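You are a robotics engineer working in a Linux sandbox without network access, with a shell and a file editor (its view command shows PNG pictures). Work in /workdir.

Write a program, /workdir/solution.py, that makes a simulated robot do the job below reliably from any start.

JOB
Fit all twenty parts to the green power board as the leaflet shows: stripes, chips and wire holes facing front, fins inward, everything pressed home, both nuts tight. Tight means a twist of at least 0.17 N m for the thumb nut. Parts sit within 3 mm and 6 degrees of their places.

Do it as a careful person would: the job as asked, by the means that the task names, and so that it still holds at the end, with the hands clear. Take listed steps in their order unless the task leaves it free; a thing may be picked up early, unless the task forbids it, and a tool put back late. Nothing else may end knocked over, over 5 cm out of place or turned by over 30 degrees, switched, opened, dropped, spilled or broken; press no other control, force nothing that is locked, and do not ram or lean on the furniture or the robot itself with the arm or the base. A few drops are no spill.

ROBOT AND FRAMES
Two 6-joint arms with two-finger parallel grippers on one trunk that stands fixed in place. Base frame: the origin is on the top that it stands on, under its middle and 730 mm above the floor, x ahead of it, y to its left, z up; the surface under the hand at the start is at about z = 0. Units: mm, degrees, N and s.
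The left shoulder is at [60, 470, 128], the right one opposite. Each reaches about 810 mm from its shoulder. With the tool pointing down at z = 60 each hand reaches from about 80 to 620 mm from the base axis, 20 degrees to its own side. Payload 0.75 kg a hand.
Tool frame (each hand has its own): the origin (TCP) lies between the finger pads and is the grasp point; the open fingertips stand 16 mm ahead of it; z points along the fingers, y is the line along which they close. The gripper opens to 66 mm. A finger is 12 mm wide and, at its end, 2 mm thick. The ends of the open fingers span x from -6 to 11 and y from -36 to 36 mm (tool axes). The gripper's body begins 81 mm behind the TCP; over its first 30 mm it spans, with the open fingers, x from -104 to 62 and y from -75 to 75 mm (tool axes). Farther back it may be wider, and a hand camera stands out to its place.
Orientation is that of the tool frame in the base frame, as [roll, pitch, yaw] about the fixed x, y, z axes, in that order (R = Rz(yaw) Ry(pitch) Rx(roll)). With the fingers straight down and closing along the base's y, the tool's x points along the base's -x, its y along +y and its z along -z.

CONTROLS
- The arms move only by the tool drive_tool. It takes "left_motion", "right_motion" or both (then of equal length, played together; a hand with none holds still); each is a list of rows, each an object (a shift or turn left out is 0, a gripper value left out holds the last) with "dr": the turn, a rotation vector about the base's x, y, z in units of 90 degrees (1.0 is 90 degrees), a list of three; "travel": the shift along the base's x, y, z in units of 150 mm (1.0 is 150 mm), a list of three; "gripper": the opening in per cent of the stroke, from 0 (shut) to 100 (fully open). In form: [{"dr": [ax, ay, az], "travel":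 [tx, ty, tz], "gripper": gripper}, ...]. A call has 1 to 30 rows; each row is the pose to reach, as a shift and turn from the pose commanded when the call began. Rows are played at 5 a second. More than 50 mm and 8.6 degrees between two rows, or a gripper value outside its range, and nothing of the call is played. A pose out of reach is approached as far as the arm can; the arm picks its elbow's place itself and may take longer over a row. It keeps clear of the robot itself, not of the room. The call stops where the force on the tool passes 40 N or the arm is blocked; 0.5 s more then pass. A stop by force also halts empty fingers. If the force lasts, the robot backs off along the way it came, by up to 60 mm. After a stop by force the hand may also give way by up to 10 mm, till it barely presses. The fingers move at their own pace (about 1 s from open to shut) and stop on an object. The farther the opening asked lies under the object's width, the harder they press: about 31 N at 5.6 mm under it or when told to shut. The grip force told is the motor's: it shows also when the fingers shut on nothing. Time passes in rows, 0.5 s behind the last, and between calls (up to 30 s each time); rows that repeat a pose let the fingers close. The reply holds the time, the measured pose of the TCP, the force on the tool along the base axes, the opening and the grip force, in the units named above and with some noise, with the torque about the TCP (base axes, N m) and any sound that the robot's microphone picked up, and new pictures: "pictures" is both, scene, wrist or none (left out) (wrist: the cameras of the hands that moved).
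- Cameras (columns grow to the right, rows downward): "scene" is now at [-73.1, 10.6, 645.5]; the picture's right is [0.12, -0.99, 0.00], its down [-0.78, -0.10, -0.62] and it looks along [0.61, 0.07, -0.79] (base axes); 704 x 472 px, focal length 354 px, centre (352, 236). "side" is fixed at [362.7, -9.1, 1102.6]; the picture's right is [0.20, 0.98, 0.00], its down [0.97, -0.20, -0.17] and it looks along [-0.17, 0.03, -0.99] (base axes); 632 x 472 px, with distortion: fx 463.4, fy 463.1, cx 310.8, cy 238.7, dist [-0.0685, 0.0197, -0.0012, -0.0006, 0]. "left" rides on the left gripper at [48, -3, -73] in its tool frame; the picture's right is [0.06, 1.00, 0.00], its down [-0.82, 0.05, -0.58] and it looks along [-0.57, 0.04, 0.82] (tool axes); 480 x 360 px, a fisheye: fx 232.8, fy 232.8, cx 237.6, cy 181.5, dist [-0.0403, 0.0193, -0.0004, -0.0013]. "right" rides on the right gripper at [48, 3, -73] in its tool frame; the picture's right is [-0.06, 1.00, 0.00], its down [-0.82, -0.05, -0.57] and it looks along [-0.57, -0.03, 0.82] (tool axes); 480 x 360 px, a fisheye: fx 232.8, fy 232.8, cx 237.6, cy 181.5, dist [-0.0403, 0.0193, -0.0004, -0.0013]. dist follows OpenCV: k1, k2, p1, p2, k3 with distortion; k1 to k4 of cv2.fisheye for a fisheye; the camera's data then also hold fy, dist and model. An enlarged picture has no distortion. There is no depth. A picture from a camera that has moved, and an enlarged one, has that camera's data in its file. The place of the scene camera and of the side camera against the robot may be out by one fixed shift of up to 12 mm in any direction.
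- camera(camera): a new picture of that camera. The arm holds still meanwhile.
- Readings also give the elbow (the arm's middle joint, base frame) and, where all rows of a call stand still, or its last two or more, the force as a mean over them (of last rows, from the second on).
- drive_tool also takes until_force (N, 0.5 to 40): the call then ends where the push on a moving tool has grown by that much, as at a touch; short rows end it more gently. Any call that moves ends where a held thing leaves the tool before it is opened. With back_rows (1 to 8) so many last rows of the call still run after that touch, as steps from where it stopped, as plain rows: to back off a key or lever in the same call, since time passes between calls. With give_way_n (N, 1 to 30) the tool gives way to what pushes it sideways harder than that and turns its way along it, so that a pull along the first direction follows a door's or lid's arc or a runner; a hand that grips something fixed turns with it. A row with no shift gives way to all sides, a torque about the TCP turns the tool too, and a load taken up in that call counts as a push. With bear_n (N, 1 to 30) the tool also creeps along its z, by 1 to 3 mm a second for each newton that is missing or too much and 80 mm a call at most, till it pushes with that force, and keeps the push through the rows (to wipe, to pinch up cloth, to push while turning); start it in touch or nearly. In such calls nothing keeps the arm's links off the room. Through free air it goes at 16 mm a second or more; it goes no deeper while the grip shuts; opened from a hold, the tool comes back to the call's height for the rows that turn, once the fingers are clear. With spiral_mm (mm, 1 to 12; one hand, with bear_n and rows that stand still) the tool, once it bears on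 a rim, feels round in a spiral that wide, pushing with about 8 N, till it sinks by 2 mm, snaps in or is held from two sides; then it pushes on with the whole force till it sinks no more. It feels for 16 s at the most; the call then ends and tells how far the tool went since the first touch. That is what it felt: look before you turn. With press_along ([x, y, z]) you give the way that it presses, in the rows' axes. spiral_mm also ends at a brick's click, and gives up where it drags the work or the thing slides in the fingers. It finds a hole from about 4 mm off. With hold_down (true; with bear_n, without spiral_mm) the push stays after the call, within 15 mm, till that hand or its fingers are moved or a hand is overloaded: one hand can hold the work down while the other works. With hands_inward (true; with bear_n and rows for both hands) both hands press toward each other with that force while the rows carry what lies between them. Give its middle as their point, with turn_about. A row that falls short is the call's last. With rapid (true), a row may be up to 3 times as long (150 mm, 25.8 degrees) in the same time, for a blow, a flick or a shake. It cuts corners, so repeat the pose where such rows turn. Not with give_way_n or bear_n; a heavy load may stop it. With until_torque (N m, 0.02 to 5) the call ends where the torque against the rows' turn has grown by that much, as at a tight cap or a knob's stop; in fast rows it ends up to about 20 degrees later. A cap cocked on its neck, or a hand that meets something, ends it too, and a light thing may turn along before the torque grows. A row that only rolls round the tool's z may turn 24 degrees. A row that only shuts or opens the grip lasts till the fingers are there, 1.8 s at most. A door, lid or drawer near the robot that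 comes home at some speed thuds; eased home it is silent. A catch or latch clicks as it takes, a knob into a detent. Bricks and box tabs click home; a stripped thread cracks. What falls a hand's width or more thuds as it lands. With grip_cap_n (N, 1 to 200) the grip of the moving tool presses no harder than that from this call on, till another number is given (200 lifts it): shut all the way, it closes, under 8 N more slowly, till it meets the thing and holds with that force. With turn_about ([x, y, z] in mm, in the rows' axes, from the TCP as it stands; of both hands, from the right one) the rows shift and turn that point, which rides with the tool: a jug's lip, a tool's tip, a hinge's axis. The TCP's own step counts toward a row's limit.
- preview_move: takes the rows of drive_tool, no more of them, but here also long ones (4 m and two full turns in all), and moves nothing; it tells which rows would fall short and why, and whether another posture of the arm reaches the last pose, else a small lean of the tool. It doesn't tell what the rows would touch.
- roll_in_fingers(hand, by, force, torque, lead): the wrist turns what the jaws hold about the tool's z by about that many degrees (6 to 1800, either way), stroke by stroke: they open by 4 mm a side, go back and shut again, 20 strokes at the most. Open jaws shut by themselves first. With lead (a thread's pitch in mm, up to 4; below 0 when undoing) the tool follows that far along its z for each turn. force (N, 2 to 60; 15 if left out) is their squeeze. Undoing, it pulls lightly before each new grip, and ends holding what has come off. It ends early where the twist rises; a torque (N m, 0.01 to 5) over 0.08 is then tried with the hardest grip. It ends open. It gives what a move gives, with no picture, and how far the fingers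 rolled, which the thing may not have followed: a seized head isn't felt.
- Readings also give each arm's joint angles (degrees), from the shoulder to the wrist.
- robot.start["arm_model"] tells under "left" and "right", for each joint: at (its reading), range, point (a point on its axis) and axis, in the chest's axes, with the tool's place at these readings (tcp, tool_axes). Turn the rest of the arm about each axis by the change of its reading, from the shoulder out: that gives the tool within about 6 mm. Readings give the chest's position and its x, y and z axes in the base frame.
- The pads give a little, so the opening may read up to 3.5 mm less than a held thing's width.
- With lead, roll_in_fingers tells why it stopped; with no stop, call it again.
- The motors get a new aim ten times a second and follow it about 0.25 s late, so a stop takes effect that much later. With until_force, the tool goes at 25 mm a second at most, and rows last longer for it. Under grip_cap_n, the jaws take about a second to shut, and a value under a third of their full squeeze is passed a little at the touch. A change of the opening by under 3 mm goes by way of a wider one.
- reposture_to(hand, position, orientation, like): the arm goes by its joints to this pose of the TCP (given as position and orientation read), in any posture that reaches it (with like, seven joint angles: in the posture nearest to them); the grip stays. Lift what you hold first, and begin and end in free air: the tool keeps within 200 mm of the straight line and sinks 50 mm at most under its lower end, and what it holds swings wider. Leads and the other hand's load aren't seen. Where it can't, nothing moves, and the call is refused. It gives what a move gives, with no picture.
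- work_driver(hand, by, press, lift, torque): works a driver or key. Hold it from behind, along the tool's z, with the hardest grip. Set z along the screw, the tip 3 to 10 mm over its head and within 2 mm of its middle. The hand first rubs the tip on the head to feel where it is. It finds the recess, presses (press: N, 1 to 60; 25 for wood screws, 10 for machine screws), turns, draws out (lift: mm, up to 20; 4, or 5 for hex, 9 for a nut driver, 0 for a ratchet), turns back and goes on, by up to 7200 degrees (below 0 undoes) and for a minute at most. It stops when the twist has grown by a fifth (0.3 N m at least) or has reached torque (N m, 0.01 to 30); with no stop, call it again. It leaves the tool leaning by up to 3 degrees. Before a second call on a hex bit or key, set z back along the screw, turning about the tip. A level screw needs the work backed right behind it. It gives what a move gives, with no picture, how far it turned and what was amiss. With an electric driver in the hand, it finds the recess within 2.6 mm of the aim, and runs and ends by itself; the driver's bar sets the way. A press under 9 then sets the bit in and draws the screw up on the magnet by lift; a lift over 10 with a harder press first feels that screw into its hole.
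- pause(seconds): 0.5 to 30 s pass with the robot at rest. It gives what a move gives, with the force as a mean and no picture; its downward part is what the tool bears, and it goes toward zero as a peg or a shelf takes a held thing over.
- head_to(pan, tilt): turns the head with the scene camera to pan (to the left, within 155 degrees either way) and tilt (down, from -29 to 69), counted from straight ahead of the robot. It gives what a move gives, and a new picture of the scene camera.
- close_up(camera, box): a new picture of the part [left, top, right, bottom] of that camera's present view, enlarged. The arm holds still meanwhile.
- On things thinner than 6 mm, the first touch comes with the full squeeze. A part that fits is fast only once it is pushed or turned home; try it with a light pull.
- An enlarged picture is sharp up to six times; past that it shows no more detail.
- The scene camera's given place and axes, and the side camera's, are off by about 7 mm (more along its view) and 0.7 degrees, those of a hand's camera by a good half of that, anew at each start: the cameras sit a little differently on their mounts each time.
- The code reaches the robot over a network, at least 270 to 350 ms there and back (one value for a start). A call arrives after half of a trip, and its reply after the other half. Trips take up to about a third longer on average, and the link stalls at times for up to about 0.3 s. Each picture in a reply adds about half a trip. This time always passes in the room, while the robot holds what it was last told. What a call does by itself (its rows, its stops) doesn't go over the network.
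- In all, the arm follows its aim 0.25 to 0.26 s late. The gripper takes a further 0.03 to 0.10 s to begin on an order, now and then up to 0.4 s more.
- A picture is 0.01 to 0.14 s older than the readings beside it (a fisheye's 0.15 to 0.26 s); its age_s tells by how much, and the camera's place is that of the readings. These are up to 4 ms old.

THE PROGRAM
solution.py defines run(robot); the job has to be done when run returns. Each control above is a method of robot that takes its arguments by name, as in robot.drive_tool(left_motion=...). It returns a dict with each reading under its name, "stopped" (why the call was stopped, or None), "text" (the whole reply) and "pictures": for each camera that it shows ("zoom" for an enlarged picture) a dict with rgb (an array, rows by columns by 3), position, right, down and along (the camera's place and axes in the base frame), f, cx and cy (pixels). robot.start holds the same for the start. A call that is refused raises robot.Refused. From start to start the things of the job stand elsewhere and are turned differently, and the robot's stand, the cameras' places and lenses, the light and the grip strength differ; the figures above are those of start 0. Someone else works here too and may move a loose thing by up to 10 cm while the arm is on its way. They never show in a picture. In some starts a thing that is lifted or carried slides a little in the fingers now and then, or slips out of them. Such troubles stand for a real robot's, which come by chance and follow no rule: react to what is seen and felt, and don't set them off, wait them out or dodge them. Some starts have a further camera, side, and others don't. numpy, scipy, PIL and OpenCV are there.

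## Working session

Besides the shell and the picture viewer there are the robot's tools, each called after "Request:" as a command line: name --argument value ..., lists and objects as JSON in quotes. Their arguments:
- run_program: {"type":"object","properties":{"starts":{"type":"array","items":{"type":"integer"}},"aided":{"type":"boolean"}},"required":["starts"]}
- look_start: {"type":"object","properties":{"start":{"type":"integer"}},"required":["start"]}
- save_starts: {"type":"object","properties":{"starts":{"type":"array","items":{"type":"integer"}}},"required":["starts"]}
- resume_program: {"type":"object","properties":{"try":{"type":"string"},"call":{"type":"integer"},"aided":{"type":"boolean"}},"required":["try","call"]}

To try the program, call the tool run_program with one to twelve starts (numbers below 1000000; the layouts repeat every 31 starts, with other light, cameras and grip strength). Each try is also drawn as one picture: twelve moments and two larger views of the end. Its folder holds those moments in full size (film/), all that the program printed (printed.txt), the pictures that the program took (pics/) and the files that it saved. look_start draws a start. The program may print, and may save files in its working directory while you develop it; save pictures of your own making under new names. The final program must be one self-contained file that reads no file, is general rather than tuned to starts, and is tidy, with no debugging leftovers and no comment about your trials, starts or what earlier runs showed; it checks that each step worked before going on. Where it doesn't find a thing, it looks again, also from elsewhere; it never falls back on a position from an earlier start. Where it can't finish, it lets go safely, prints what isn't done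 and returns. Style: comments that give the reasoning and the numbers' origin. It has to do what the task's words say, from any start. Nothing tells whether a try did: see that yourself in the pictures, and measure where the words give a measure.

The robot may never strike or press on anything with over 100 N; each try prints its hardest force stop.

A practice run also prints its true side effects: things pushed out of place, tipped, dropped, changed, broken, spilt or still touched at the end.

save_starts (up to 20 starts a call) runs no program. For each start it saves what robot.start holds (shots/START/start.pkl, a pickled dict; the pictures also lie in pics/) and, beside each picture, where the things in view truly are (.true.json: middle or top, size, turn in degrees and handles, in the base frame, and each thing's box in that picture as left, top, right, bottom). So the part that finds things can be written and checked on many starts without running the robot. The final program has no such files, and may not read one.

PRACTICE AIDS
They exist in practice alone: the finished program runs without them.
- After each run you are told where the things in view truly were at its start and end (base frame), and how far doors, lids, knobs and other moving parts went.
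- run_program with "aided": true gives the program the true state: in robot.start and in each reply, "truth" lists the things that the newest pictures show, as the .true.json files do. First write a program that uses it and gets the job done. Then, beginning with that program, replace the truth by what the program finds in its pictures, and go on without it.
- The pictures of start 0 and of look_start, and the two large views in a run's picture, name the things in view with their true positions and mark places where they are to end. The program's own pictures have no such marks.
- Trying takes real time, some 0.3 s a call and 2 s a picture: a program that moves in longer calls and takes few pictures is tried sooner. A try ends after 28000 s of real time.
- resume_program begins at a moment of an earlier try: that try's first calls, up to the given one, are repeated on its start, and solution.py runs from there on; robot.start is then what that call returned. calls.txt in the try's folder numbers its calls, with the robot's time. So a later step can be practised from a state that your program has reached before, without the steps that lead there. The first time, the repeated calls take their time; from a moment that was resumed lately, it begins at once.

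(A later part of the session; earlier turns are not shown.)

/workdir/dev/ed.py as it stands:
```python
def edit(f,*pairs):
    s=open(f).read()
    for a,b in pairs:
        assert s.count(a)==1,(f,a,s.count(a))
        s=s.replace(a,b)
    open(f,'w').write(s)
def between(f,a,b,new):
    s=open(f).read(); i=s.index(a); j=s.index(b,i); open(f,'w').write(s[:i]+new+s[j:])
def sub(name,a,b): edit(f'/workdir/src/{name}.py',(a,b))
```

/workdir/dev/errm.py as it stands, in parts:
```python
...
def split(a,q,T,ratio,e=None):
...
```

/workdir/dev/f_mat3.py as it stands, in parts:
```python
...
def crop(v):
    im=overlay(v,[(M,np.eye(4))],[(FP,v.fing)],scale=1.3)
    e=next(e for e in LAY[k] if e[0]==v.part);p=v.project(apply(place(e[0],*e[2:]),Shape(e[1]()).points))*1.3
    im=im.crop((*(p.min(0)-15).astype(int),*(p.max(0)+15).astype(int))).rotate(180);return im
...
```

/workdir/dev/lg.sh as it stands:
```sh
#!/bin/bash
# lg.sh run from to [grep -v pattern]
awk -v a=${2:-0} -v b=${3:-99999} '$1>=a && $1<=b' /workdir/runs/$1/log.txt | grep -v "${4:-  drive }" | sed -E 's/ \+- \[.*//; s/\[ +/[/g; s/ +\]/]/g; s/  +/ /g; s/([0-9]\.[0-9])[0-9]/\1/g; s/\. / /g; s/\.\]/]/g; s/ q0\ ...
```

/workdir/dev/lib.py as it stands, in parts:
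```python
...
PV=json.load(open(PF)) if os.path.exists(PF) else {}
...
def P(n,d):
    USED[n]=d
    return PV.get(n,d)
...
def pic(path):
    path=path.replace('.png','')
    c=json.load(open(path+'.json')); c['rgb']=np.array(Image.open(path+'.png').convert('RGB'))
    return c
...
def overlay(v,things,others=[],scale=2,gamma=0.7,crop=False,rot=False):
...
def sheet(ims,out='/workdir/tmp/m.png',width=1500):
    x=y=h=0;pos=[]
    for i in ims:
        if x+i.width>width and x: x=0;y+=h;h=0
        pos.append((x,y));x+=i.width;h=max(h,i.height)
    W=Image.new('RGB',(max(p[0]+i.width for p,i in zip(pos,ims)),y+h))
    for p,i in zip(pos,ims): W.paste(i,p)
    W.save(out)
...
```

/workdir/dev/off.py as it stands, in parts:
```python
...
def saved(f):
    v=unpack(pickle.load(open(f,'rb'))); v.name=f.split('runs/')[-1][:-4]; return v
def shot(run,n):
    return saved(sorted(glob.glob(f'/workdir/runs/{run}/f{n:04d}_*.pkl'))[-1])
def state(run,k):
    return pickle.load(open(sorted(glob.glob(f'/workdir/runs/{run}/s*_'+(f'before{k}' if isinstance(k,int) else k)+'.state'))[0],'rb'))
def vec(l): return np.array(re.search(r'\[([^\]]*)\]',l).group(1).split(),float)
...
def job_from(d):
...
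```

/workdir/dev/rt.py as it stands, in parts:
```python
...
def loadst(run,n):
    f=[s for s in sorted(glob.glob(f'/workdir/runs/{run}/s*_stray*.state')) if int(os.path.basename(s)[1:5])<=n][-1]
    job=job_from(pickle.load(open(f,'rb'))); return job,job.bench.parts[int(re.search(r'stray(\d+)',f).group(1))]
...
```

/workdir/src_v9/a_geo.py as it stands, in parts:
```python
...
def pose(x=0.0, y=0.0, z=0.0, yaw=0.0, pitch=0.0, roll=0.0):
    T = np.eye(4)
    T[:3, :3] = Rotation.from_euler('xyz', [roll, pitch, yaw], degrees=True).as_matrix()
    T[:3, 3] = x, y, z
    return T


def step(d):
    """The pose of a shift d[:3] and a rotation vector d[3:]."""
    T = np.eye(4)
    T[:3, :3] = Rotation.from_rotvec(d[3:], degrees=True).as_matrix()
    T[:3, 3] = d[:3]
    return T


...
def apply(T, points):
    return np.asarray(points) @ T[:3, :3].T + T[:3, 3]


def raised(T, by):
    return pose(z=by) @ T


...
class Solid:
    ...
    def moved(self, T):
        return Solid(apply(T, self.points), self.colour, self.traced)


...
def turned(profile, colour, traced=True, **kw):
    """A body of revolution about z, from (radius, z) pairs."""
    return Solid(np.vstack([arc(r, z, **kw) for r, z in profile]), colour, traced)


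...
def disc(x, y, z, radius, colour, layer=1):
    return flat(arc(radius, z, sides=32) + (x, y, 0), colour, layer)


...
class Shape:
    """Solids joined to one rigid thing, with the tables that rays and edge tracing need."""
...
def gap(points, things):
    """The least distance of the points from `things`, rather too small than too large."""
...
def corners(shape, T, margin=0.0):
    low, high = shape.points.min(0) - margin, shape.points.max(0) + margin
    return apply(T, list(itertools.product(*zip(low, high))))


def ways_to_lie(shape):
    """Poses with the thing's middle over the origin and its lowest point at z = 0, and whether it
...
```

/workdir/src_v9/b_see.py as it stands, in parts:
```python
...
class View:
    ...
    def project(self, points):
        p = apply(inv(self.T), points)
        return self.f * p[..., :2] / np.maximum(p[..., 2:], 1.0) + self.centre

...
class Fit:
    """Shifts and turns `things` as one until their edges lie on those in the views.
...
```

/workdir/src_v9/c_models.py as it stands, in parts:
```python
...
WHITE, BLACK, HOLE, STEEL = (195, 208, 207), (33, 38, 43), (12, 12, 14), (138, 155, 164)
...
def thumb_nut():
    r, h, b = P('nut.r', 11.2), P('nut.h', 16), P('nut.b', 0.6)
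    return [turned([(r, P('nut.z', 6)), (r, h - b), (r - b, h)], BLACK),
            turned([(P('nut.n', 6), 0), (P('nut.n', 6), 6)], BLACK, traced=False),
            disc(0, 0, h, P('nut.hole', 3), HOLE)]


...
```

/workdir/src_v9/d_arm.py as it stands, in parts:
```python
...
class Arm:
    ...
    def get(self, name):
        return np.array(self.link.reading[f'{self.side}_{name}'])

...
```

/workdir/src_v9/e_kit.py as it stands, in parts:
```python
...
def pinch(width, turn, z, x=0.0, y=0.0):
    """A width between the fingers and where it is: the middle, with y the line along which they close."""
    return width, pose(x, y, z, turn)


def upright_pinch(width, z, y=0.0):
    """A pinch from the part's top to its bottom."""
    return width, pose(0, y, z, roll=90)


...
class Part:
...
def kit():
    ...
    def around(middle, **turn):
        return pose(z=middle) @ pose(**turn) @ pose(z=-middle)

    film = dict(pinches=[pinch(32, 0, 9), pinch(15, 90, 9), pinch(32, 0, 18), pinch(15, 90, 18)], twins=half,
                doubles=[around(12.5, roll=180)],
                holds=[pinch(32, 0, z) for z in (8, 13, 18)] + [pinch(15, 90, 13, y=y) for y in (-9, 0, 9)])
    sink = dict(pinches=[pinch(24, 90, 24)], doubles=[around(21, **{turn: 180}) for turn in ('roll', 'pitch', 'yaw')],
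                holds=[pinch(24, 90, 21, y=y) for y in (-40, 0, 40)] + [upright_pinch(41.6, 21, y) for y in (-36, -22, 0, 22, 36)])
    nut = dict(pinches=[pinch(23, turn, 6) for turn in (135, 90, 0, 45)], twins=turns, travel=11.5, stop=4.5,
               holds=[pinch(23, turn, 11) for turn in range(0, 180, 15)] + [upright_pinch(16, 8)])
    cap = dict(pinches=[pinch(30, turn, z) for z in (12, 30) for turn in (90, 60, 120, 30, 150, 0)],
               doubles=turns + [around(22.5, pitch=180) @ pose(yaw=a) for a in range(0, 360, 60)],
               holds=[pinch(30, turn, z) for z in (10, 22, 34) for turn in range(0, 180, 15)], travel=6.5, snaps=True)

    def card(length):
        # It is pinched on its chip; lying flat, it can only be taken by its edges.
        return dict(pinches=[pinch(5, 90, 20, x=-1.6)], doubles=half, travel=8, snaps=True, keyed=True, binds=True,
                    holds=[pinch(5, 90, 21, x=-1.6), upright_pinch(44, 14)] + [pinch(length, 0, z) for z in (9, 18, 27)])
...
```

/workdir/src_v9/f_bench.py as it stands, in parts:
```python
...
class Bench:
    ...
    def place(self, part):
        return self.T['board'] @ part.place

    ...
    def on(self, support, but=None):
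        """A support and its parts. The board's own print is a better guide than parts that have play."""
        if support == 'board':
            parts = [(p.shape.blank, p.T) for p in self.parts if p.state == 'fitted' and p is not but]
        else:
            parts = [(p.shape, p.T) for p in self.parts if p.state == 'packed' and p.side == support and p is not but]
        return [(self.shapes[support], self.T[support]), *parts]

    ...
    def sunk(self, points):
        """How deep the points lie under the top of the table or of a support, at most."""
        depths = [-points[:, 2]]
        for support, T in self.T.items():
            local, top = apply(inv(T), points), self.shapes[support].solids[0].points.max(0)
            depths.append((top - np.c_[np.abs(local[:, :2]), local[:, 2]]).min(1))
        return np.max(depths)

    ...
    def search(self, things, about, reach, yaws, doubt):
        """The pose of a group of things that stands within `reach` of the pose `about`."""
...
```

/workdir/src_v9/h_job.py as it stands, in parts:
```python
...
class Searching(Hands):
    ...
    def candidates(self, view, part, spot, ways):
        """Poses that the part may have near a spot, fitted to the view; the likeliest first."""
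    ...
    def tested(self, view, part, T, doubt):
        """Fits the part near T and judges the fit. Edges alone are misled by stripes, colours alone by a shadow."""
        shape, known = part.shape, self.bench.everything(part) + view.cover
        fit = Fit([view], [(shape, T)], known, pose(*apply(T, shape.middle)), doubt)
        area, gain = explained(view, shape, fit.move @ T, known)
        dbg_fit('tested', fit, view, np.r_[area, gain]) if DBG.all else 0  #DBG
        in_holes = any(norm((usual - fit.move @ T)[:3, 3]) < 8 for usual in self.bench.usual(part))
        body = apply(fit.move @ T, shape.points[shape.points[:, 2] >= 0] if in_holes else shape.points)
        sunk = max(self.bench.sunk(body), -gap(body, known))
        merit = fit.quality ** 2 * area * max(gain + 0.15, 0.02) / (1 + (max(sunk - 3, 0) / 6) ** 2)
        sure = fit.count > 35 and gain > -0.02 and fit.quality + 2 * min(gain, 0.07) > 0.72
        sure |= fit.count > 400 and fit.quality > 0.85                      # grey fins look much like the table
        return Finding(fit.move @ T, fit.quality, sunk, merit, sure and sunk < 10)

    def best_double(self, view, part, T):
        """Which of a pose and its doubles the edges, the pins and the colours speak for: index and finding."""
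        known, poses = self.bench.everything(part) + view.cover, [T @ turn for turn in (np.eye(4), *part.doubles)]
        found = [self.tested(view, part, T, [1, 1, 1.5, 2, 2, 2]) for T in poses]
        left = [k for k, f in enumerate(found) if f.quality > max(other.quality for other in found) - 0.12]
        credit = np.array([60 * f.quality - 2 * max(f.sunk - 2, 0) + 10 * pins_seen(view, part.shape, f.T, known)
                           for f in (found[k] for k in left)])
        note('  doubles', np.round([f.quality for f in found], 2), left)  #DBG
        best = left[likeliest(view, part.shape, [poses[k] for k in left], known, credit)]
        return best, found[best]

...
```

View /workdir/tmp/m.png

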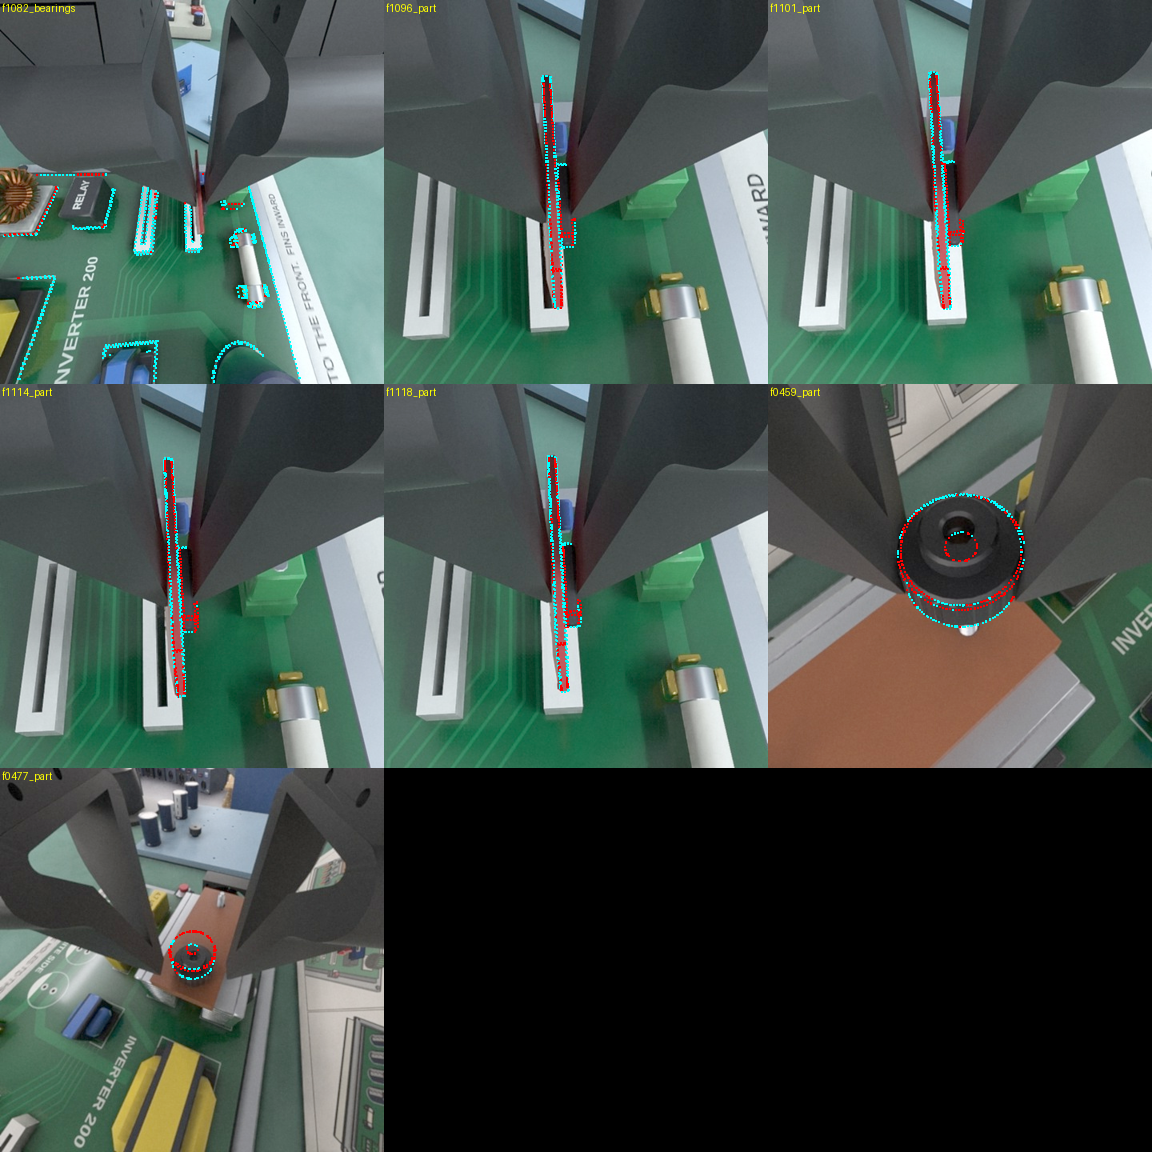

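```bash
cd /workdir/dev; cat > retr.py <<'EOF'
import sys,glob,collections,re
C=collections.defaultdict(collections.Counter)
for r in sys.argv[1:]:
    for f in sorted(glob.glob(f'/workdir/runs/{r}_*/log.txt')):
        name=None; seen=set()
        for l in open(f):
            m=re.search(r' GRIP (.*?) \[',l)
            if m: name=re.sub(r' \d$','',m.group(1)); C[name]['n']+=1
            for k in ('RETRY','SPIRAL','TROUBLE'):
                if k in l:
                    C[name][k]+=1
                    if k=='RETRY': C[name]['at '+f.split('/')[-2].replace('_start','_')+':'+l.split()[0]]=1
for n,c in C.items(): print(n,{k:v for k,v in c.items() if not k.startswith('at')},*[k[3:] for k in c if k.startswith('at')])
EOF
python retr.py 036 040; cat rt.py; sed -n '/^def guesses/,/^def explained/p' ../src/b_see.py; sed -n '/^def explained/,$p' ../src/b_see.py
```

```text
relay {'n': 25, 'SPIRAL': 2, 'TROUBLE': 1}
small transformer {'n': 24, 'SPIRAL': 2, 'TROUBLE': 1}
right film capacitor {'n': 24, 'SPIRAL': 2}
left film capacitor {'n': 24}
terminal block {'n': 24, 'SPIRAL': 10}
fuse {'n': 26, 'TROUBLE': 3, 'RETRY': 5, 'SPIRAL': 1} 036_37:208 036_37:223 036_37:236 036_37:250 040_64:296
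ring choke {'n': 25, 'SPIRAL': 2, 'TROUBLE': 4}
large transformer {'n': 24, 'SPIRAL': 3}
fan {'n': 24, 'SPIRAL': 5}
rear heat sink {'n': 31, 'SPIRAL': 10, 'RETRY': 1, 'TROUBLE': 8} 036_38:327
front heat sink {'n': 23, 'SPIRAL': 1}
clamp bar {'n': 24, 'TROUBLE': 1, 'SPIRAL': 1}
right thumb nut {'n': 36, 'SPIRAL': 1, 'TROUBLE': 14}
left thumb nut {'n': 25, 'SPIRAL': 2, 'TROUBLE': 3}
striped capacitor {'n': 89, 'SPIRAL': 26, 'RETRY': 1, 'TROUBLE': 1} 040_69:675
red card {'n': 25, 'TROUBLE': 6, 'SPIRAL': 2, 'RETRY': 6} 036_32:761 040_71:1076 040_71:1093 040_71:1111 040_71:1125 040_71:1265
blue card {'n': 22, 'SPIRAL': 2, 'TROUBLE': 1, 'RETRY': 6} 036_37:920 036_37:934 036_41:977 036_41:991 036_41:1008 040_63:779
"""rt.py run_start state-call-no: routes offline"""
from off import *
import time
def gs(g): return g and (g.arm.side[0],round(float(g.cost),1),g.width,unstep(inv(g.twin)@g.pose@TIPS@inv(DOWN)).round().astype(int).tolist())
def loadst(run,n):
    f=[s for s in sorted(glob.glob(f'/workdir/runs/{run}/s*_stray*.state')) if int(os.path.basename(s)[1:5])<=n][-1]
    job=job_from(pickle.load(open(f,'rb'))); return job,job.bench.parts[int(re.search(r'stray(\d+)',f).group(1))]
if __name__=='__main__':
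  for a in sys.argv[1:]:
    r,n=a.split(':'); run=r.replace('_','_start'); job,part=loadst(run,int(n)); t=time.time()
    R=list(routes(part,list(job.arms.values()),job.bench)); print(a,part.name,apply(part.T,part.shape.middle).round(),part.T[2,:3].round(1),len(R),'%.0fs'%(time.time()-t))
    for route in R[:4]+[r for r in R[4:] if r[-1]][:3]:
        print('   ',[gs(g) for g in route],len(route)>1 and route[1] and meeting(part,[(g.arm,g.pose) for g in route]) is not None)
def guesses(view, shape, ways, spot, ground, known):
    """The likeliest poses of a thing seen in front of the point `spot` that lies at the height `ground`.

    Each way to lie is drawn at every 15 degrees and shifted over the picture.
    """
    eye, centre, best = view.T[:3, 3], view.project(spot), []

    def on_ray(pixel, height):
        ray = view.rays(pixel[None])[0]
        return eye + ray * (height - eye[2]) / ray[2]

    def lying(pixel, way, yaw):
        return pose(*on_ray(pixel, ground + apply(way, shape.middle)[2])[:2], ground, yaw) @ way

    for method, count in ((colour_judge, 7), (edge_judge, 14)):
        judge, found = method(view, shape, known, centre, norm(on_ray(centre, ground + 12) - eye)), []
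        for (way, rests), yaw in itertools.product(ways, range(0, 360, 15)):
            score, pixel = judge(lying(centre, way, yaw))
            found.append((score * (1.0 if rests else 0.92), lying(pixel, way, yaw)))
        for _, T in sorted(found, key=lambda f: -f[0])[:300]:
            # Of poses that differ little, or only by the thing's own likeness to itself, the first will do.
            if len(best) < count and all(unlikeness(shape, T, other) > 0.12 * shape.radius for other in best):
                best.append(T)
    return best


def window(view, points, count):
    """A grid of pixels over the points, and the area in square millimetres that each stands for."""
    pixels = view.project(points)
    area = np.prod(np.ptp(pixels, axis=0) / count * norm(points.mean(0) - view.T[:3, 3]) / view.f)
    return np.stack(np.meshgrid(*np.linspace(pixels.min(0), pixels.max(0), count).T), -1), area


def explained(view, shape, T, known):
def explained(view, shape, T, known):
    """The area that a thing at T shows, and how much better it explains the colours there than the known things do."""
    pixels, area = window(view, corners(shape, T, 0.7 * shape.radius), 80)      # what lies around it gauges the light
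    surprise = Surprise(view, pixels, shape, known)
    distance, colour, _ = cast([(shape, T)], view.T[:3, 3], surprise.rays)
    own = (colour[:, None] == surprise.palette).all(2) & (distance < surprise.distance)[:, None]
    gain = surprise.gain.reshape(own.shape)[own]
    return area * len(gain), gain.sum() / max(len(gain), 1)


def likeliest(view, shape, poses, others, credit=0.0):
    """Of poses at which a thing has much the same outline, the index of the one whose colours fit best.

    The first is kept unless another explains clearly more, by the worth of a few square millimetres.
    `credit` is what else speaks for each pose, in the same measure.
    """
    eye, (grid, area) = view.T[:3, 3], window(view, corners(shape, poses[0], 6), 120)
    rays, seen = view.rays(grid.reshape(-1, 2)), tint(view.read(grid)).reshape(-1, 3)
    drawn = np.array([tint(cast([(shape, T), *others], eye, rays)[1]) for T in poses])
    telling = (np.ptp(drawn, axis=0).max(1) > 0.1) & view.holds(grid).ravel()
    misfits, credit = area * np.minimum(norm(seen - drawn, axis=2), 0.8)[:, telling], credit + np.zeros(len(poses))
    best = int(np.argmin(misfits.sum(1) - credit))
    first, other = misfits[[0, best]][:, misfits[0] != misfits[best]].sum(1)
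    note('  likeliest', misfits.sum(1), credit - credit[0], best, '%.1f %.1f' % (first, other))  #DBG
    return best if other - credit[best] < 0.85 * first - credit[0] - 1.5 else 0


def pins_seen(view, shape, T, others):
    """From 1 if thin streaks show where the pose puts pins in sight, to -1 if none does; 0 if that can't be told.

    A pin stands out from both its sides by 0.3 to 1.2 in log colour, plain ground by less than 0.15.
    """
    pins = tuple(k for k, solid in enumerate(shape.solids) if solid.colour == STEEL and shape.centres[k, 2] < -2)
    eye, marks = view.T[:3, 3], []
    for k in pins:
        points = apply(T, shape.centres[k] + [(0, 0, z) for z in (-1.5, -0.5, 0.5)])
        across = np.cross(T[:3, 2], points[0] - eye)
        pixels = view.project(points[:, None] + np.arange(-3, 3.1, 0.25)[:, None] * across / norm(across))
        front, ground, _ = cast([(shape.without(pins), T), *others], eye, view.rays(pixels[:, 4:21:2].reshape(-1, 2)))
        if view.holds(pixels).all() and front.min() > norm(points - eye, axis=1).max() and not np.ptp(ground, axis=0).any():
            logs = np.log(np.maximum(view.read(pixels), 0).mean(0) + 12)
            left, right = logs[7:-7] - logs[:-14], logs[7:-7] - logs[14:]
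            marks.append((np.minimum(norm(left, axis=1), norm(right, axis=1)) * ((left * right).sum(1) > 0)).max())
    return np.percentile(np.clip((np.array(marks or [0.2]) - 0.2) / 0.15, -1, 1), 75)


def unlikeness(shape, A, B):
    """How far the corners of a thing's solids at pose A lie from the nearest of their colour at pose B."""
    groups = [np.vstack([s.points for s in shape.solids if s.colour == colour]) for colour in {s.colour for s in shape.solids}]
    return max(cdist(apply(A, points), apply(B, points)).min(1).mean() for points in groups)
```

```bash
cd /workdir/dev; cat bench_loc.py | head -40; grep -nE "fit (guess|found)" ../runs/040_start65/log.txt | head -3 | cut -c1-200; grep -nE "fit (guess|found)" ../runs/040_start71/log.txt | head -3 | cut -c1-200; sed -n '/^def thumb_nut/,/^def /p' ../src/c_models.py; cat > nut1.py <<'EOF'
from off import *
from rt import loadst
for run,g,n in (('040_start65',None,409),('040_start71',None,545)):
    job,part=loadst(run,n)
    f=sorted(glob.glob(f'/workdir/runs/{run}/f{n:04d}_found.pkl'))[0]; close=saved(f)
    ways=ways_to_lie(part.shape)
    mid=apply(part.T,part.shape.middle)
    for F in job.candidates(close,part,mid*(1,1,0),ways)[:6]:
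        print(run,apply(F.T,part.shape.middle),F.T[2,:3],'q%.2f sunk %.1f merit %.1f'%F[1:4],'low %.1f'%apply(F.T,part.shape.points)[:,2].min())
EOF
python nut1.py
```

```text
import os; os.environ['OMP_NUM_THREADS']='1'; os.environ['OPENBLAS_NUM_THREADS']='1'
from cases import *
import sys,time,multiprocessing as mp
cv2.setNumThreads(1)
C=list(cases([os.path.basename(p) for p in sorted(glob.glob('/workdir/runs/'+sys.argv[1]+'_*')) if os.path.exists(p+'/log.txt')]))
def one(k):
    t=time.time(); job,part,view,close,spot=load(C[k]); ways=ways_to_lie(part.shape); known=job.bench.everything(part)
    found=job.candidates(view,part,spot,ways); fit=job.settle(part,view,close,[f.T for f in found],ways); T=fit.T; ok=fit.sure or None
    e=explained(close,part.shape,T,known); e0=explained(view,part.shape,found[0].T,known)
    print(k,C[k][1][:12],'OK' if ok is not None else '--','head q%.2f g%.2f'%(found[0].quality,e0[1]),'| q%.2f m%d g%.2f'%(fit.quality,fit.merit,e[1]),'sunk %.1f'%job.bench.sunk(apply(T,part.shape.points)),apply(T,part.shape.middle).round(),T[2,:3].round(1),'%.0fs'%(time.time()-t),flush=True)
    close.name=str(k); im=overlay(close,[(part.shape,T)],known,scale=1,crop=True); im.thumbnail((240,240)); ImageDraw.Draw(im).text((2,2),str(k),fill=(255,255,0)); return im
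ks=[int(a) for a in sys.argv[2:]] or range(len(C))
with mp.Pool(2) as p: sheet(p.map(one,ks,1),width=1500)
768:406 581s   fit guess q0.99 70 [-0.01 -0.    0.   -0.   -0.    0.  ] [np.float64(0.9848484848484849)] +- [0.07 0.08 0.08 0.1  0.1  0.1 ]
774:409 596s   fit found q0.94 87 [ 0.   -0.01 -0.    0.    0.    0.  ] [  0.94 258.32   1.   386.82 337.58  28.9   -0.04  -0.01  -1.  ] +- [0.04 0.04 0.1  0.1  0.1  0.1 ]
898:496 725s   fit guess q1.00 59 [-0.01 -0.   -0.   -0.   -0.    0.  ] [np.float64(1.0)] +- [0.07 0.07 0.1  0.1  0.1  0.1 ]
1013:539 795s   fit guess q0.98 49 [-0.  0. -0. -0.  0.  0.] [np.float64(1.0)] +- [0.08 0.07 0.09 0.1  0.1  0.1 ]
1019:542 811s   fit found q0.94 109 [-0.  0.  0.  0.  0.  0.] [  0.94 264.76   1.   355.54 272.66  29.23  -0.04  -0.02  -1.  ] +- [0.03 0.03 0.09 0.1  0.1  0.1 ]
1025:545 820s   fit found q0.94 85 [ 0.    0.01  0.    0.    0.01 -0.  ] [  0.94 271.55   1.   356.71 272.    27.21   0.01   0.    -1.  ] +- [0.04 0.04 0.1  0.1  0.1  0.1 ]
def thumb_nut():
    r, h, b = P('nut.r', 11.2), P('nut.h', 16), P('nut.b', 0.6)
    return [turned([(r, P('nut.z', 6)), (r, h - b), (r - b, h)], BLACK),
            turned([(P('nut.n', 6), 0), (P('nut.n', 6), 6)], BLACK, traced=False),
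            disc(0, 0, h, P('nut.hole', 3), HOLE)]


def fuse():
040_start65 [387.24 337.58  22.75] [-0.01 -0.01  1.  ] q0.87 sunk -0.8 merit 228.1 low 14.8
040_start65 [387.34 337.65  27.26] [ 0.    0.01 -1.  ] q0.85 sunk -5.3 merit 215.8 low 19.3
040_start65 [389.12 337.18  20.1 ] [-0.04 -0.19  0.98] q0.77 sunk 2.8 merit 188.3 low 11.2
040_start65 [388.13 337.7   25.17] [-0.08 -0.25 -0.96] q0.78 sunk -0.7 merit 187.2 low 14.7
040_start65 [388.68 338.39  20.99] [-0.19 -0.02  0.98] q0.76 sunk 1.9 merit 183.0 low 12.1
040_start65 [388.79 337.26  22.31] [ 0.12 -0.21  0.97] q0.71 sunk 0.8 merit 162.5 low 13.2
040_start71 [356.75 272.07  26.89] [ 0.02  0.   -1.  ] q0.93 sunk -4.8 merit 262.8 low 18.8
040_start71 [356.71 272.05  22.04] [-0.  0.  1.] q0.88 sunk -0.1 merit 249.7 low 14.1
040_start71 [356.81 271.85  22.47] [-0.03  0.    1.  ] q0.86 sunk -0.4 merit 232.9 low 14.4
040_start71 [357.23 273.7   20.78] [-0.17  0.13  0.98] q0.77 sunk 2.2 merit 189.3 low 11.8
040_start71 [357.35 272.81  25.92] [-0.19 -0.42 -0.89] q0.81 sunk 0.1 merit 188.8 low 13.9
040_start71 [357.81 273.33  20.38] [-0.12  0.11  0.99] q0.74 sunk 2.4 merit 174.5 low 11.6
```

```bash
cd /workdir/dev; sed -n '/^def disc/,/^def /p' ../src/c_models.py ../src/a_geo.py | head -12; sed -n '/^def turned/,/^def /p' ../src/c_models.py ../src/a_geo.py | head -12; cat > nut2.py <<'EOF'
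from off import *
from rt import loadst
base=thumb_nut()
def variant(k):
    s=thumb_nut()
    if k>=1: s.append(disc(0,0,0,3,HOLE).moved(pose(roll=180)))
    if k==2: s[1].traced=True
    if k==3: s.append(turned([(6,0),(6,0.4)],BLACK))
    return Shape(s)
flip=pose(z=11)@pose(roll=180)@pose(z=-11)
ims=[]
for run,n in (('040_start65',409),('040_start71',542),('040_start71',545),('040_start65',499),('040_start65',502),('040_start71',636),('040_start71',639),('040_start71',677)):
    job,part=loadst(run,n if n not in(542,499,636) else n+3)
    close=saved(sorted(glob.glob(f'/workdir/runs/{run}/f{n:04d}_found.pkl'))[0]); out=[]
    T0=job.tested(close,part,part.T,[4,4,4,3,3,3]).T
    for k in range(4):
        part.shape=variant(k)
        F=[job.tested(close,part,T,[1.5,1.5,2,3,3,3]) for T in (T0@flip,T0)]
        out.append('up q%.2f s%.1f m%d / down q%.2f s%.1f m%d'%(F[0][1:4]+F[1][1:4]))
        if k==2:
            for f in F:
                im=overlay(close,[(part.shape,f.T)],[],scale=1,crop=True); im.thumbnail((180,180)); ims.append(im)
    print(run[-2:],n,*out,sep=' | ')
sheet(ims)
EOF
python nut2.py
```

```text
def disc(x, y, z, radius, colour, layer=1):
    return flat(arc(radius, z, sides=32) + (x, y, 0), colour, layer)


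def patch(x, y, z, half_x, half_y, colour, layer=1):
def turned(profile, colour, traced=True, **kw):
    """A body of revolution about z, from (radius, z) pairs."""
    return Solid(np.vstack([arc(r, z, **kw) for r, z in profile]), colour, traced)


def flat(outline, colour, layer=1):
65 | 409 | up q0.87 s-0.5 m232 / down q0.96 s-6.8 m263 | up q0.87 s-0.5 m231 / down q0.85 s-7.4 m201 | up q0.86 s-0.7 m226 / down q0.85 s-7.2 m201 | up q0.87 s-0.5 m231 / down q0.85 s-7.4 m201
71 | 542 | up q0.88 s-2.7 m242 / down q0.95 s-6.9 m273 | up q0.88 s-2.7 m242 / down q0.78 s-8.2 m177 | up q0.90 s-2.7 m251 / down q0.79 s-7.0 m185 | up q0.88 s-2.7 m242 / down q0.77 s-8.5 m170
71 | 545 | up q0.91 s-0.1 m268 / down q0.95 s-5.3 m277 | up q0.91 s-0.1 m268 / down q0.79 s-6.0 m184 | up q0.89 s-0.1 m257 / down q0.79 s-6.3 m187 | up q0.91 s-0.1 m268 / down q0.82 s-6.4 m201
65 | 499 | up q0.83 s3.6 m138 / down q0.93 s1.7 m169 | up q0.83 s3.6 m138 / down q0.84 s1.5 m132 | up q0.83 s3.6 m139 / down q0.90 s1.7 m153 | up q0.83 s4.0 m135 / down q0.86 s1.6 m140
65 | 502 | up q0.88 s3.9 m91 / down q1.00 s4.5 m129 | up q0.88 s3.9 m91 / down q0.82 s4.4 m81 | up q0.89 s3.9 m94 / down q0.82 s4.5 m80 | up q0.88 s3.9 m91 / down q0.82 s4.5 m80
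71 | 636 | up q0.82 s3.9 m90 / down q0.96 s1.5 m138 | up q0.82 s3.9 m90 / down q0.84 s1.6 m96 | up q0.86 s3.8 m102 / down q0.89 s1.5 m103 | up q0.82 s4.3 m88 / down q0.85 s1.6 m103
71 | 639 | up q0.78 s3.8 m152 / down q0.92 s4.4 m205 | up q0.78 s3.8 m152 / down q0.80 s4.2 m145 | up q0.72 s3.7 m131 / down q0.80 s4.5 m150 | up q0.78 s3.8 m152 / down q0.80 s4.1 m145
71 | 677 | up q0.79 s3.7 m156 / down q0.91 s4.4 m196 | up q0.79 s3.7 m156 / down q0.83 s4.1 m166 | up q0.73 s3.9 m132 / down q0.81 s4.2 m156 | up q0.79 s3.7 m156 / down q0.79 s4.0 m150
```

View /workdir/tmp/m.png

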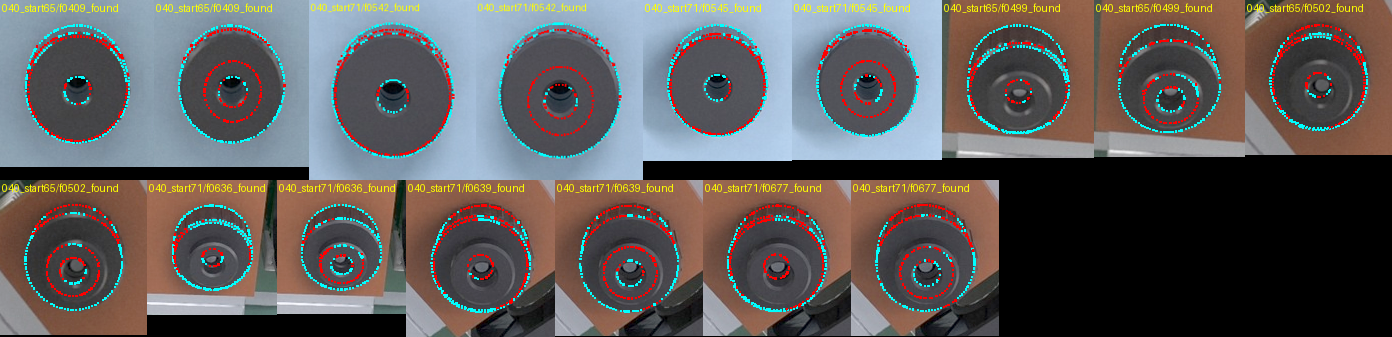

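```bash
cd /workdir/dev; grep nut params.json | tr '\n' ' '; cat > nut3.py <<'EOF'
from off import *
from rt import loadst
def model(n,z,hole,r=PV['nut.r'],h=PV.get('nut.h',16),b=PV.get('nut.b',.6)):
    return Shape([turned([(r,z),(r,h-b),(r-b,h)],BLACK),turned([(n,0),(n,z)],BLACK),disc(0,0,h,PV.get('nut.hole',3),HOLE),disc(0,0,0,hole,HOLE).moved(pose(roll=180))])
D=[];ims=[]
for run,n in (('040_start65',499),('040_start65',502),('040_start71',636),('040_start71',639),('040_start71',677)):
    job,part=loadst(run,n if n not in(542,499,636) else n+3)
    close=saved(sorted(glob.glob(f'/workdir/runs/{run}/f{n:04d}_found.pkl'))[0])
    T=job.tested(close,part,part.T,[4,4,4,3,3,3]).T; D.append((close,T))
    px=close.project(corners(part.shape,T,1)); a,b=px.min(0),px.max(0)
    ims.append(Image.fromarray((255*(close.pic['rgb']/255)**.6).astype(np.uint8)).crop((*a.astype(int),*b.astype(int))).resize((290,290),Image.BICUBIC))
sheet(ims)
R=[]
for n in (6.5,7,7.5,8):
  for z in (4,5,6):
    for hole in (2.5,3.2):
      S=model(n,z,hole); F=[Fit([v],[(S,T)],[],pose(*apply(T,(0,0,8))),[1.5,1.5,2,2,2,2]) for v,T in D]
      R.append((np.mean([f.quality for f in F]),n,z,hole,np.round([f.quality for f in F],2),np.mean([f.count for f in F])))
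for r in sorted(R,key=lambda r:-r[0])[:8]: print(r)
EOF
python nut3.py
```

```text
"at.nut1x": -36.75, "at.nut1y": -38.948, "at.nut2x": -36.735, "at.nut2y": -98.946, "nut.h": 15.8, "nut.hole": 2.9, "nut.r": 11.5, "nut.z": 5.5, (np.float64(0.86355206846643), 7, 6, 2.5, array([0.9 , 0.8 , 0.91, 0.83, 0.89]), np.float64(99.6))
(np.float64(0.8524212486753413), 7, 5, 2.5, array([0.92, 0.84, 0.83, 0.84, 0.83]), np.float64(97.0))
(np.float64(0.8475298730395817), 6.5, 6, 2.5, array([0.88, 0.76, 0.91, 0.82, 0.87]), np.float64(99.0))
(np.float64(0.8475207992527742), 8, 6, 2.5, array([0.9 , 0.78, 0.89, 0.83, 0.85]), np.float64(101.8))
(np.float64(0.8359028277819929), 6.5, 5, 2.5, array([0.94, 0.82, 0.87, 0.78, 0.78]), np.float64(97.4))
(np.float64(0.8328185649790927), 7.5, 5, 2.5, array([0.93, 0.77, 0.83, 0.79, 0.84]), np.float64(98.8))
(np.float64(0.8261041646267364), 7.5, 6, 2.5, array([0.86, 0.72, 0.93, 0.8 , 0.81]), np.float64(101.6))
(np.float64(0.8226743611910365), 8, 5, 2.5, array([0.92, 0.78, 0.82, 0.76, 0.83]), np.float64(101.6))
```

View /workdir/tmp/m.png

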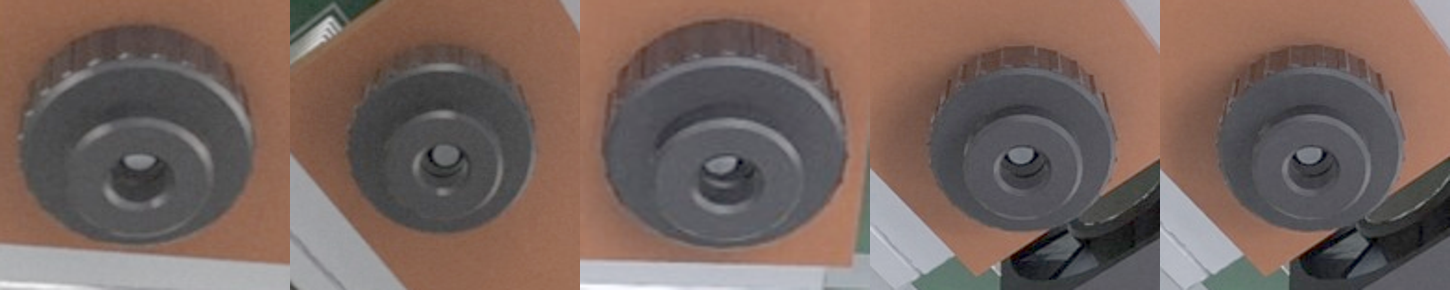

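```bash
cd /workdir/dev; cat > e8.py <<'EOF'
from ed import *
sub('c_models', '''            turned([(P('nut.n', 6), 0), (P('nut.n', 6), 6)], BLACK, traced=False),
            disc(0, 0, h, P('nut.hole', 3), HOLE)]''', '''            turned([(7, 0), (7, P('nut.z', 6))], BLACK),
            disc(0, 0, h, P('nut.hole', 3), HOLE), disc(0, 0, 0, P('nut.hole', 3), HOLE).moved(pose(roll=180))]''')
sub('e_kit', '''twins=turns, travel=11.5, stop=4.5,
               holds=[pinch(23, turn, 11) for turn in range(0, 180, 15)] + [upright_pinch(16, 8)])''', '''twins=turns, doubles=[around(10.6, roll=180)],
               holds=[pinch(23, turn, 11) for turn in range(0, 180, 15)] + [upright_pinch(16, 8)], travel=11.5, stop=4.5)''')
sub('h_job', '''        sunk = max(self.bench.sunk(body), -gap(body, known))
        merit = fit.quality ** 2 * area * max(gain + 0.15, 0.02) / (1 + (max(sunk - 3, 0) / 6) ** 2)
''', '''        sunk = max(self.bench.sunk(body), -gap(body, known))          # below 0 it floats, which is as unlikely
        merit = fit.quality ** 2 * area * max(gain + 0.15, 0.02) / (1 + (max(abs(sunk) - 3, 0) / 6) ** 2)
''')
sub('h_job', "- 2 * max(f.sunk - 2, 0) +", "- 2 * max(abs(f.sunk) - 2, 0) +")
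EOF
python e8.py; cat > nut4.py <<'EOF'
from off import *
from rt import loadst
flip=pose(z=10.6)@pose(roll=180)@pose(z=-10.6)
for run,n in (('040_start65',409),('040_start71',542),('040_start71',545),('040_start65',499),('040_start65',502),('040_start71',636),('040_start71',639),('040_start71',677)):
    job,part=loadst(run,n if n not in(542,499,636) else n+3)
    close=saved(sorted(glob.glob(f'/workdir/runs/{run}/f{n:04d}_found.pkl'))[0]); out=[]
    T0=job.tested(close,part,part.T,[4,4,4,3,3,3]).T
    F=[job.tested(close,part,T,[1.5,1.5,2,3,3,3]) for T in (T0@flip,T0)]
    print(run[-2:],n,'up q%.2f s%.1f m%d / down q%.2f s%.1f m%d'%(F[0][1:4]+F[1][1:4]),[job.best_double(close,part,f.T)[1].T[2,2].round() for f in F])
# seat fits on normal nuts
import re
Q=[]
for s in (62,63,66,67,68):
    run=f'040_start{s}'; job=job_from(state(run,13)); part=job.bench.parts[13]; job.bench.parts[12].state='fitted'
    for l in open(f'/workdir/runs/{run}/log.txt'):
        if 'RESULT left thumb' in l:
            n=int(l.split()[0]); v=shot(run,n); h=vec(l)[2]; pl=job.bench.place(part)
            f=Fit([v],[(part.shape,raised(pl,h))],job.bench.on('board',part),pl,[.5,.5,2,2,2,2]); Q.append((float(re.search(r'q([\d.]+)',l).group(1)),f.quality,f.step[2]))
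print(np.mean(Q,0),np.min(Q,0),np.std(Q,0),len(Q))
EOF
python nut4.py; cd ..; for a in "036_start37 900 950" "036_start41 960 1025"; do W=130 dev/lg.sh $a | grep -vE "moved|fit (bear|search)|repos"; echo; done
```

```text
65 409 up q0.86 s-1.0 m225 / down q0.86 s-7.6 m129 [np.float64(1.0), np.float64(1.0)]
71 542 up q0.87 s-2.8 m235 / down q0.81 s-7.6 m121 [np.float64(1.0), np.float64(1.0)]
71 545 up q0.86 s-0.7 m237 / down q0.85 s-6.9 m150 [np.float64(1.0), np.float64(1.0)]
65 499 up q0.79 s3.7 m125 / down q0.84 s1.3 m135 [np.float64(-1.0), np.float64(-1.0)]
65 502 up q0.89 s3.9 m94 / down q0.83 s4.2 m81 [np.float64(-1.0), np.float64(-1.0)]
71 636 up q0.86 s3.6 m97 / down q0.90 s1.6 m116 [np.float64(-1.0), np.float64(-1.0)]
71 639 up q0.77 s3.9 m147 / down q0.79 s4.5 m146 [np.float64(-1.0), np.float64(-1.0)]
71 677 up q0.69 s3.2 m122 / down q0.79 s4.1 m148 [np.float64(-1.0), np.float64(-1.0)]
[ 0.95  0.94 -0.02] [ 0.83  0.84 -0.26] [0.04 0.05 0.1 ] 45
901 1472s fit part q.8 145 [0.0 -0.1 -0.0 -0 -0.0 -0.3] 
903 1475s shut [-0.6 -0.0 0.7 -0.2 0.0 0.1] width 5 4.2
906 1482s fit stayed q.9 142 [-3.6 -3.2 -0.5 0.2 1.4 0.1] 
911 1488s fit part q.7 238 [0.3 -0.0 0.4 0.7 0.6 0.2] 
911 1488s hold [0.9 0.0 -0.3 0.7 0.5 0.2]
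914 1491s fit part q.8 245 [0.2 0.0 -0.2 -0.0 0.1 0.0] 
914 1491s hold [1.1 0.0 -0.6 0.6 0.7 0.2]
916 1495s sink [0.1 0.5 7.1 0.3 -0.0 0.0] [0.4 1.3 9.2]
917 1497s sink [0.6 -0.8 4.4 0.2 -0.3 0.0] [-1.1 -2.9 13.5]
918 1499s pressed 12 1.985261540920098 [-0.1 0.3 20.4] 
919 1500s pressed 18 1.75069476544856 [0.3 0.8 24.5] 
920 1502s pressed 25 -0.75541007624501 [0.0 -0.1 24.4] 
920 1502s RETRY
923 1504s fit part q.6 219 [-2.4 -0.1 -2.9 -1.0 -0.3 0.1] 
923 1504s hold [-1.2 -0.0 -3.6 -0.4 0.3 0.4]
927 1508s fit part q.7 218 [0.0 0 0.2 0.0 -1.0 -0.1] 
927 1508s hold [-1.0 -0.0 -3.3 -0.3 -0.6 0.2]
929 1512s sink [-0.1 0.8 6.9 0.1 -0.1 0.0] [1.6 1.5 2.3]
930 1514s sink [-0.2 1.2 2.5 0.2 -0.1 0.0] [0.5 1 9.6]
931 1515s sink [0 1.4 2.4 0.2 -0.2 0.0] [0.7 2.3 11.2]
932 1517s pressed 12 1.871686505361333 [1.2 0.7 22.3] 
933 1519s pressed 18 1.64206795114419 [0.7 0.4 23.8] 
934 1521s pressed 25 -4.36949586055647 [5.5 5.2 21.9] 
934 1521s RETRY
937 1523s fit part q.7 199 [-0.4 -0.1 -6.3 -1.4 -6.5 -0.3] 
937 1523s hold [-1.0 -0.2 -9.8 -1.8 -7.2 -0.0]
940 1526s fit part q.7 210 [0.3 0.0 -2.1 0.1 -2.5 0.1] 
940 1526s hold [-0.2 -0.1 -12.0 -1.6 -9.7 0.0]
942 1530s sink [0.1 0.9 6.4 0.1 -0.1 -0.2] [2.2 1.7 5.3]
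943 1531s sink [0.6 0.2 4.9 0.0 -0.2 -0.1] [-0.3 -0.7 9.8]
944 1533s pressed 12 -2.050033632380817 [2.1 0.9 19.1] snap
948 1539s fit part q.9 149 [0.3 0.3 1.5 -1.2 -1.6 -0.0] 
948 1539s fit part q.9 141 [0.3 -0.2 -0.3 1.1 -1.7 0.1] 
948 1539s RESULT blue card q.9 [0.3 0.3 1.5 -1.2 -1.6 -0.0]

963 1696s fit part q.7 165 [0.0 -0.1 2.3 1.0 0.4 0.1] 
963 1696s hold [-0.7 -0.1 1.0 1.0 0.3 0.1]
968 1702s fit part q.7 180 [-0.0 -0.0 0.0 0.1 -0.1 0.0] 
968 1702s hold [-0.7 -0.1 1.1 1.2 0.2 0.1]
973 1710s sink [-0.1 2.2 7.7 0.4 0.1 -0.0] [1.5 2 3.3]
974 1711s sink [0.8 2.8 5.0 0.6 -0.0 -0.0] [2.1 4.3 12.7]
975 1714s pressed 12 0.939543978643965 [2.4 1.8 18.2] 
976 1716s pressed 18 0.716669705190253 [4.1 4.3 26.7] 
977 1718s pressed 25 0.4080934955361585 [2.0 2.3 30.6] 
977 1718s RETRY
980 1720s fit part q.8 280 [0.2 -0.1 -1.8 1.5 -0.6 -0.2] 
980 1720s hold [-0.5 -0.2 -0.7 2.8 -0.4 -0.1]
984 1724s fit part q.7 182 [0.3 0.0 -0.6 -0.3 -1.3 0.2] 
984 1724s hold [-0.1 -0.2 -1.4 2.5 -1.7 0.1]
986 1728s sink [0.5 1.4 9.2 0.3 -0.1 -0.0] [1.3 1.4 3.4]
987 1730s sink [0.8 1.0 4.1 0.3 -0.2 -0.0] [5.2 5.9 13.1]
988 1731s sink [1.2 1.4 4.0 0.5 -0.3 -0.0] [-2.8 -5 8.8]
989 1734s pressed 12 2.202611989411565 [1.1 0.3 18.1] 
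990 1736s pressed 18 -0.094062389843819 [-1.6 -3.7 22.8] 
991 1738s pressed 25 -0.3509940927740047 [5.7 6.5 35.7] 
991 1738s RETRY
994 1740s fit part q.7 182 [-0.3 0.2 -0.8 -1.2 -0.5 0.0] 
994 1740s hold [-0.4 -0.1 -2.3 1.3 -2.3 0.2]
998 1744s fit part q.7 180 [0.0 0.0 -0.1 -0.1 -0.4 0.1] 
998 1744s hold [-0.3 -0.0 -2.4 1.2 -2.7 0.3]
1003 1752s sink [0.3 0.8 5.8 -0.0 0.1 -0.1] [-0.4 1.2 3.9]
1004 1753s sink [0.8 0.5 2.2 0.0 0.0 -0.1] [3.5 5.5 14.3]
1005 1755s sink [0.8 0.4 2.2 0.0 0.0 -0.1] [2.9 3.9 13.1]
1006 1757s pressed 12 1.306322574194891 [-1.6 -3.5 15.1] 
1007 1759s pressed 18 1.108913644747318 [1.1 2.1 24] 
1008 1761s pressed 25 0.802105014996945 [-0.0 -1.1 27.3] 
1008 1761s RETRY
1011 1763s fit part q.7 179 [-0.1 0.0 -0.2 0.1 2.1 0.1] 
1011 1763s hold [-0.6 -0.0 -2.6 1.3 -0.6 0.3]
1014 1766s fit part q.7 183 [0.0 0.0 0.3 -0.4 -0.3 -0.3] 
1014 1766s hold [-0.5 -0.0 -2.2 0.9 -0.9 0.0]
1016 1770s sink [1.9 1.2 11.0 0.3 -0.3 -0.1] [4.1 6 16.3]
1017 1778s SPIRAL -0.3395279305878177
1018 1781s pressed 12 -0.727148906804541 [2.0 4.0 17.6] 
1019 1783s pressed 18 -1.83467365092458 [4.9 8.5 21.7] snap
1023 1789s fit part q.9 145 [0.2 -0.2 -0.0 1.5 -1.8 -0.1] 
1023 1789s fit part q.8 149 [0.3 -0.2 0.5 1.3 -2.0 -0.1] 
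1023 1789s RESULT blue card q.9 [0.2 -0.2 -0.0 1.5 -1.8 -0.1]
```

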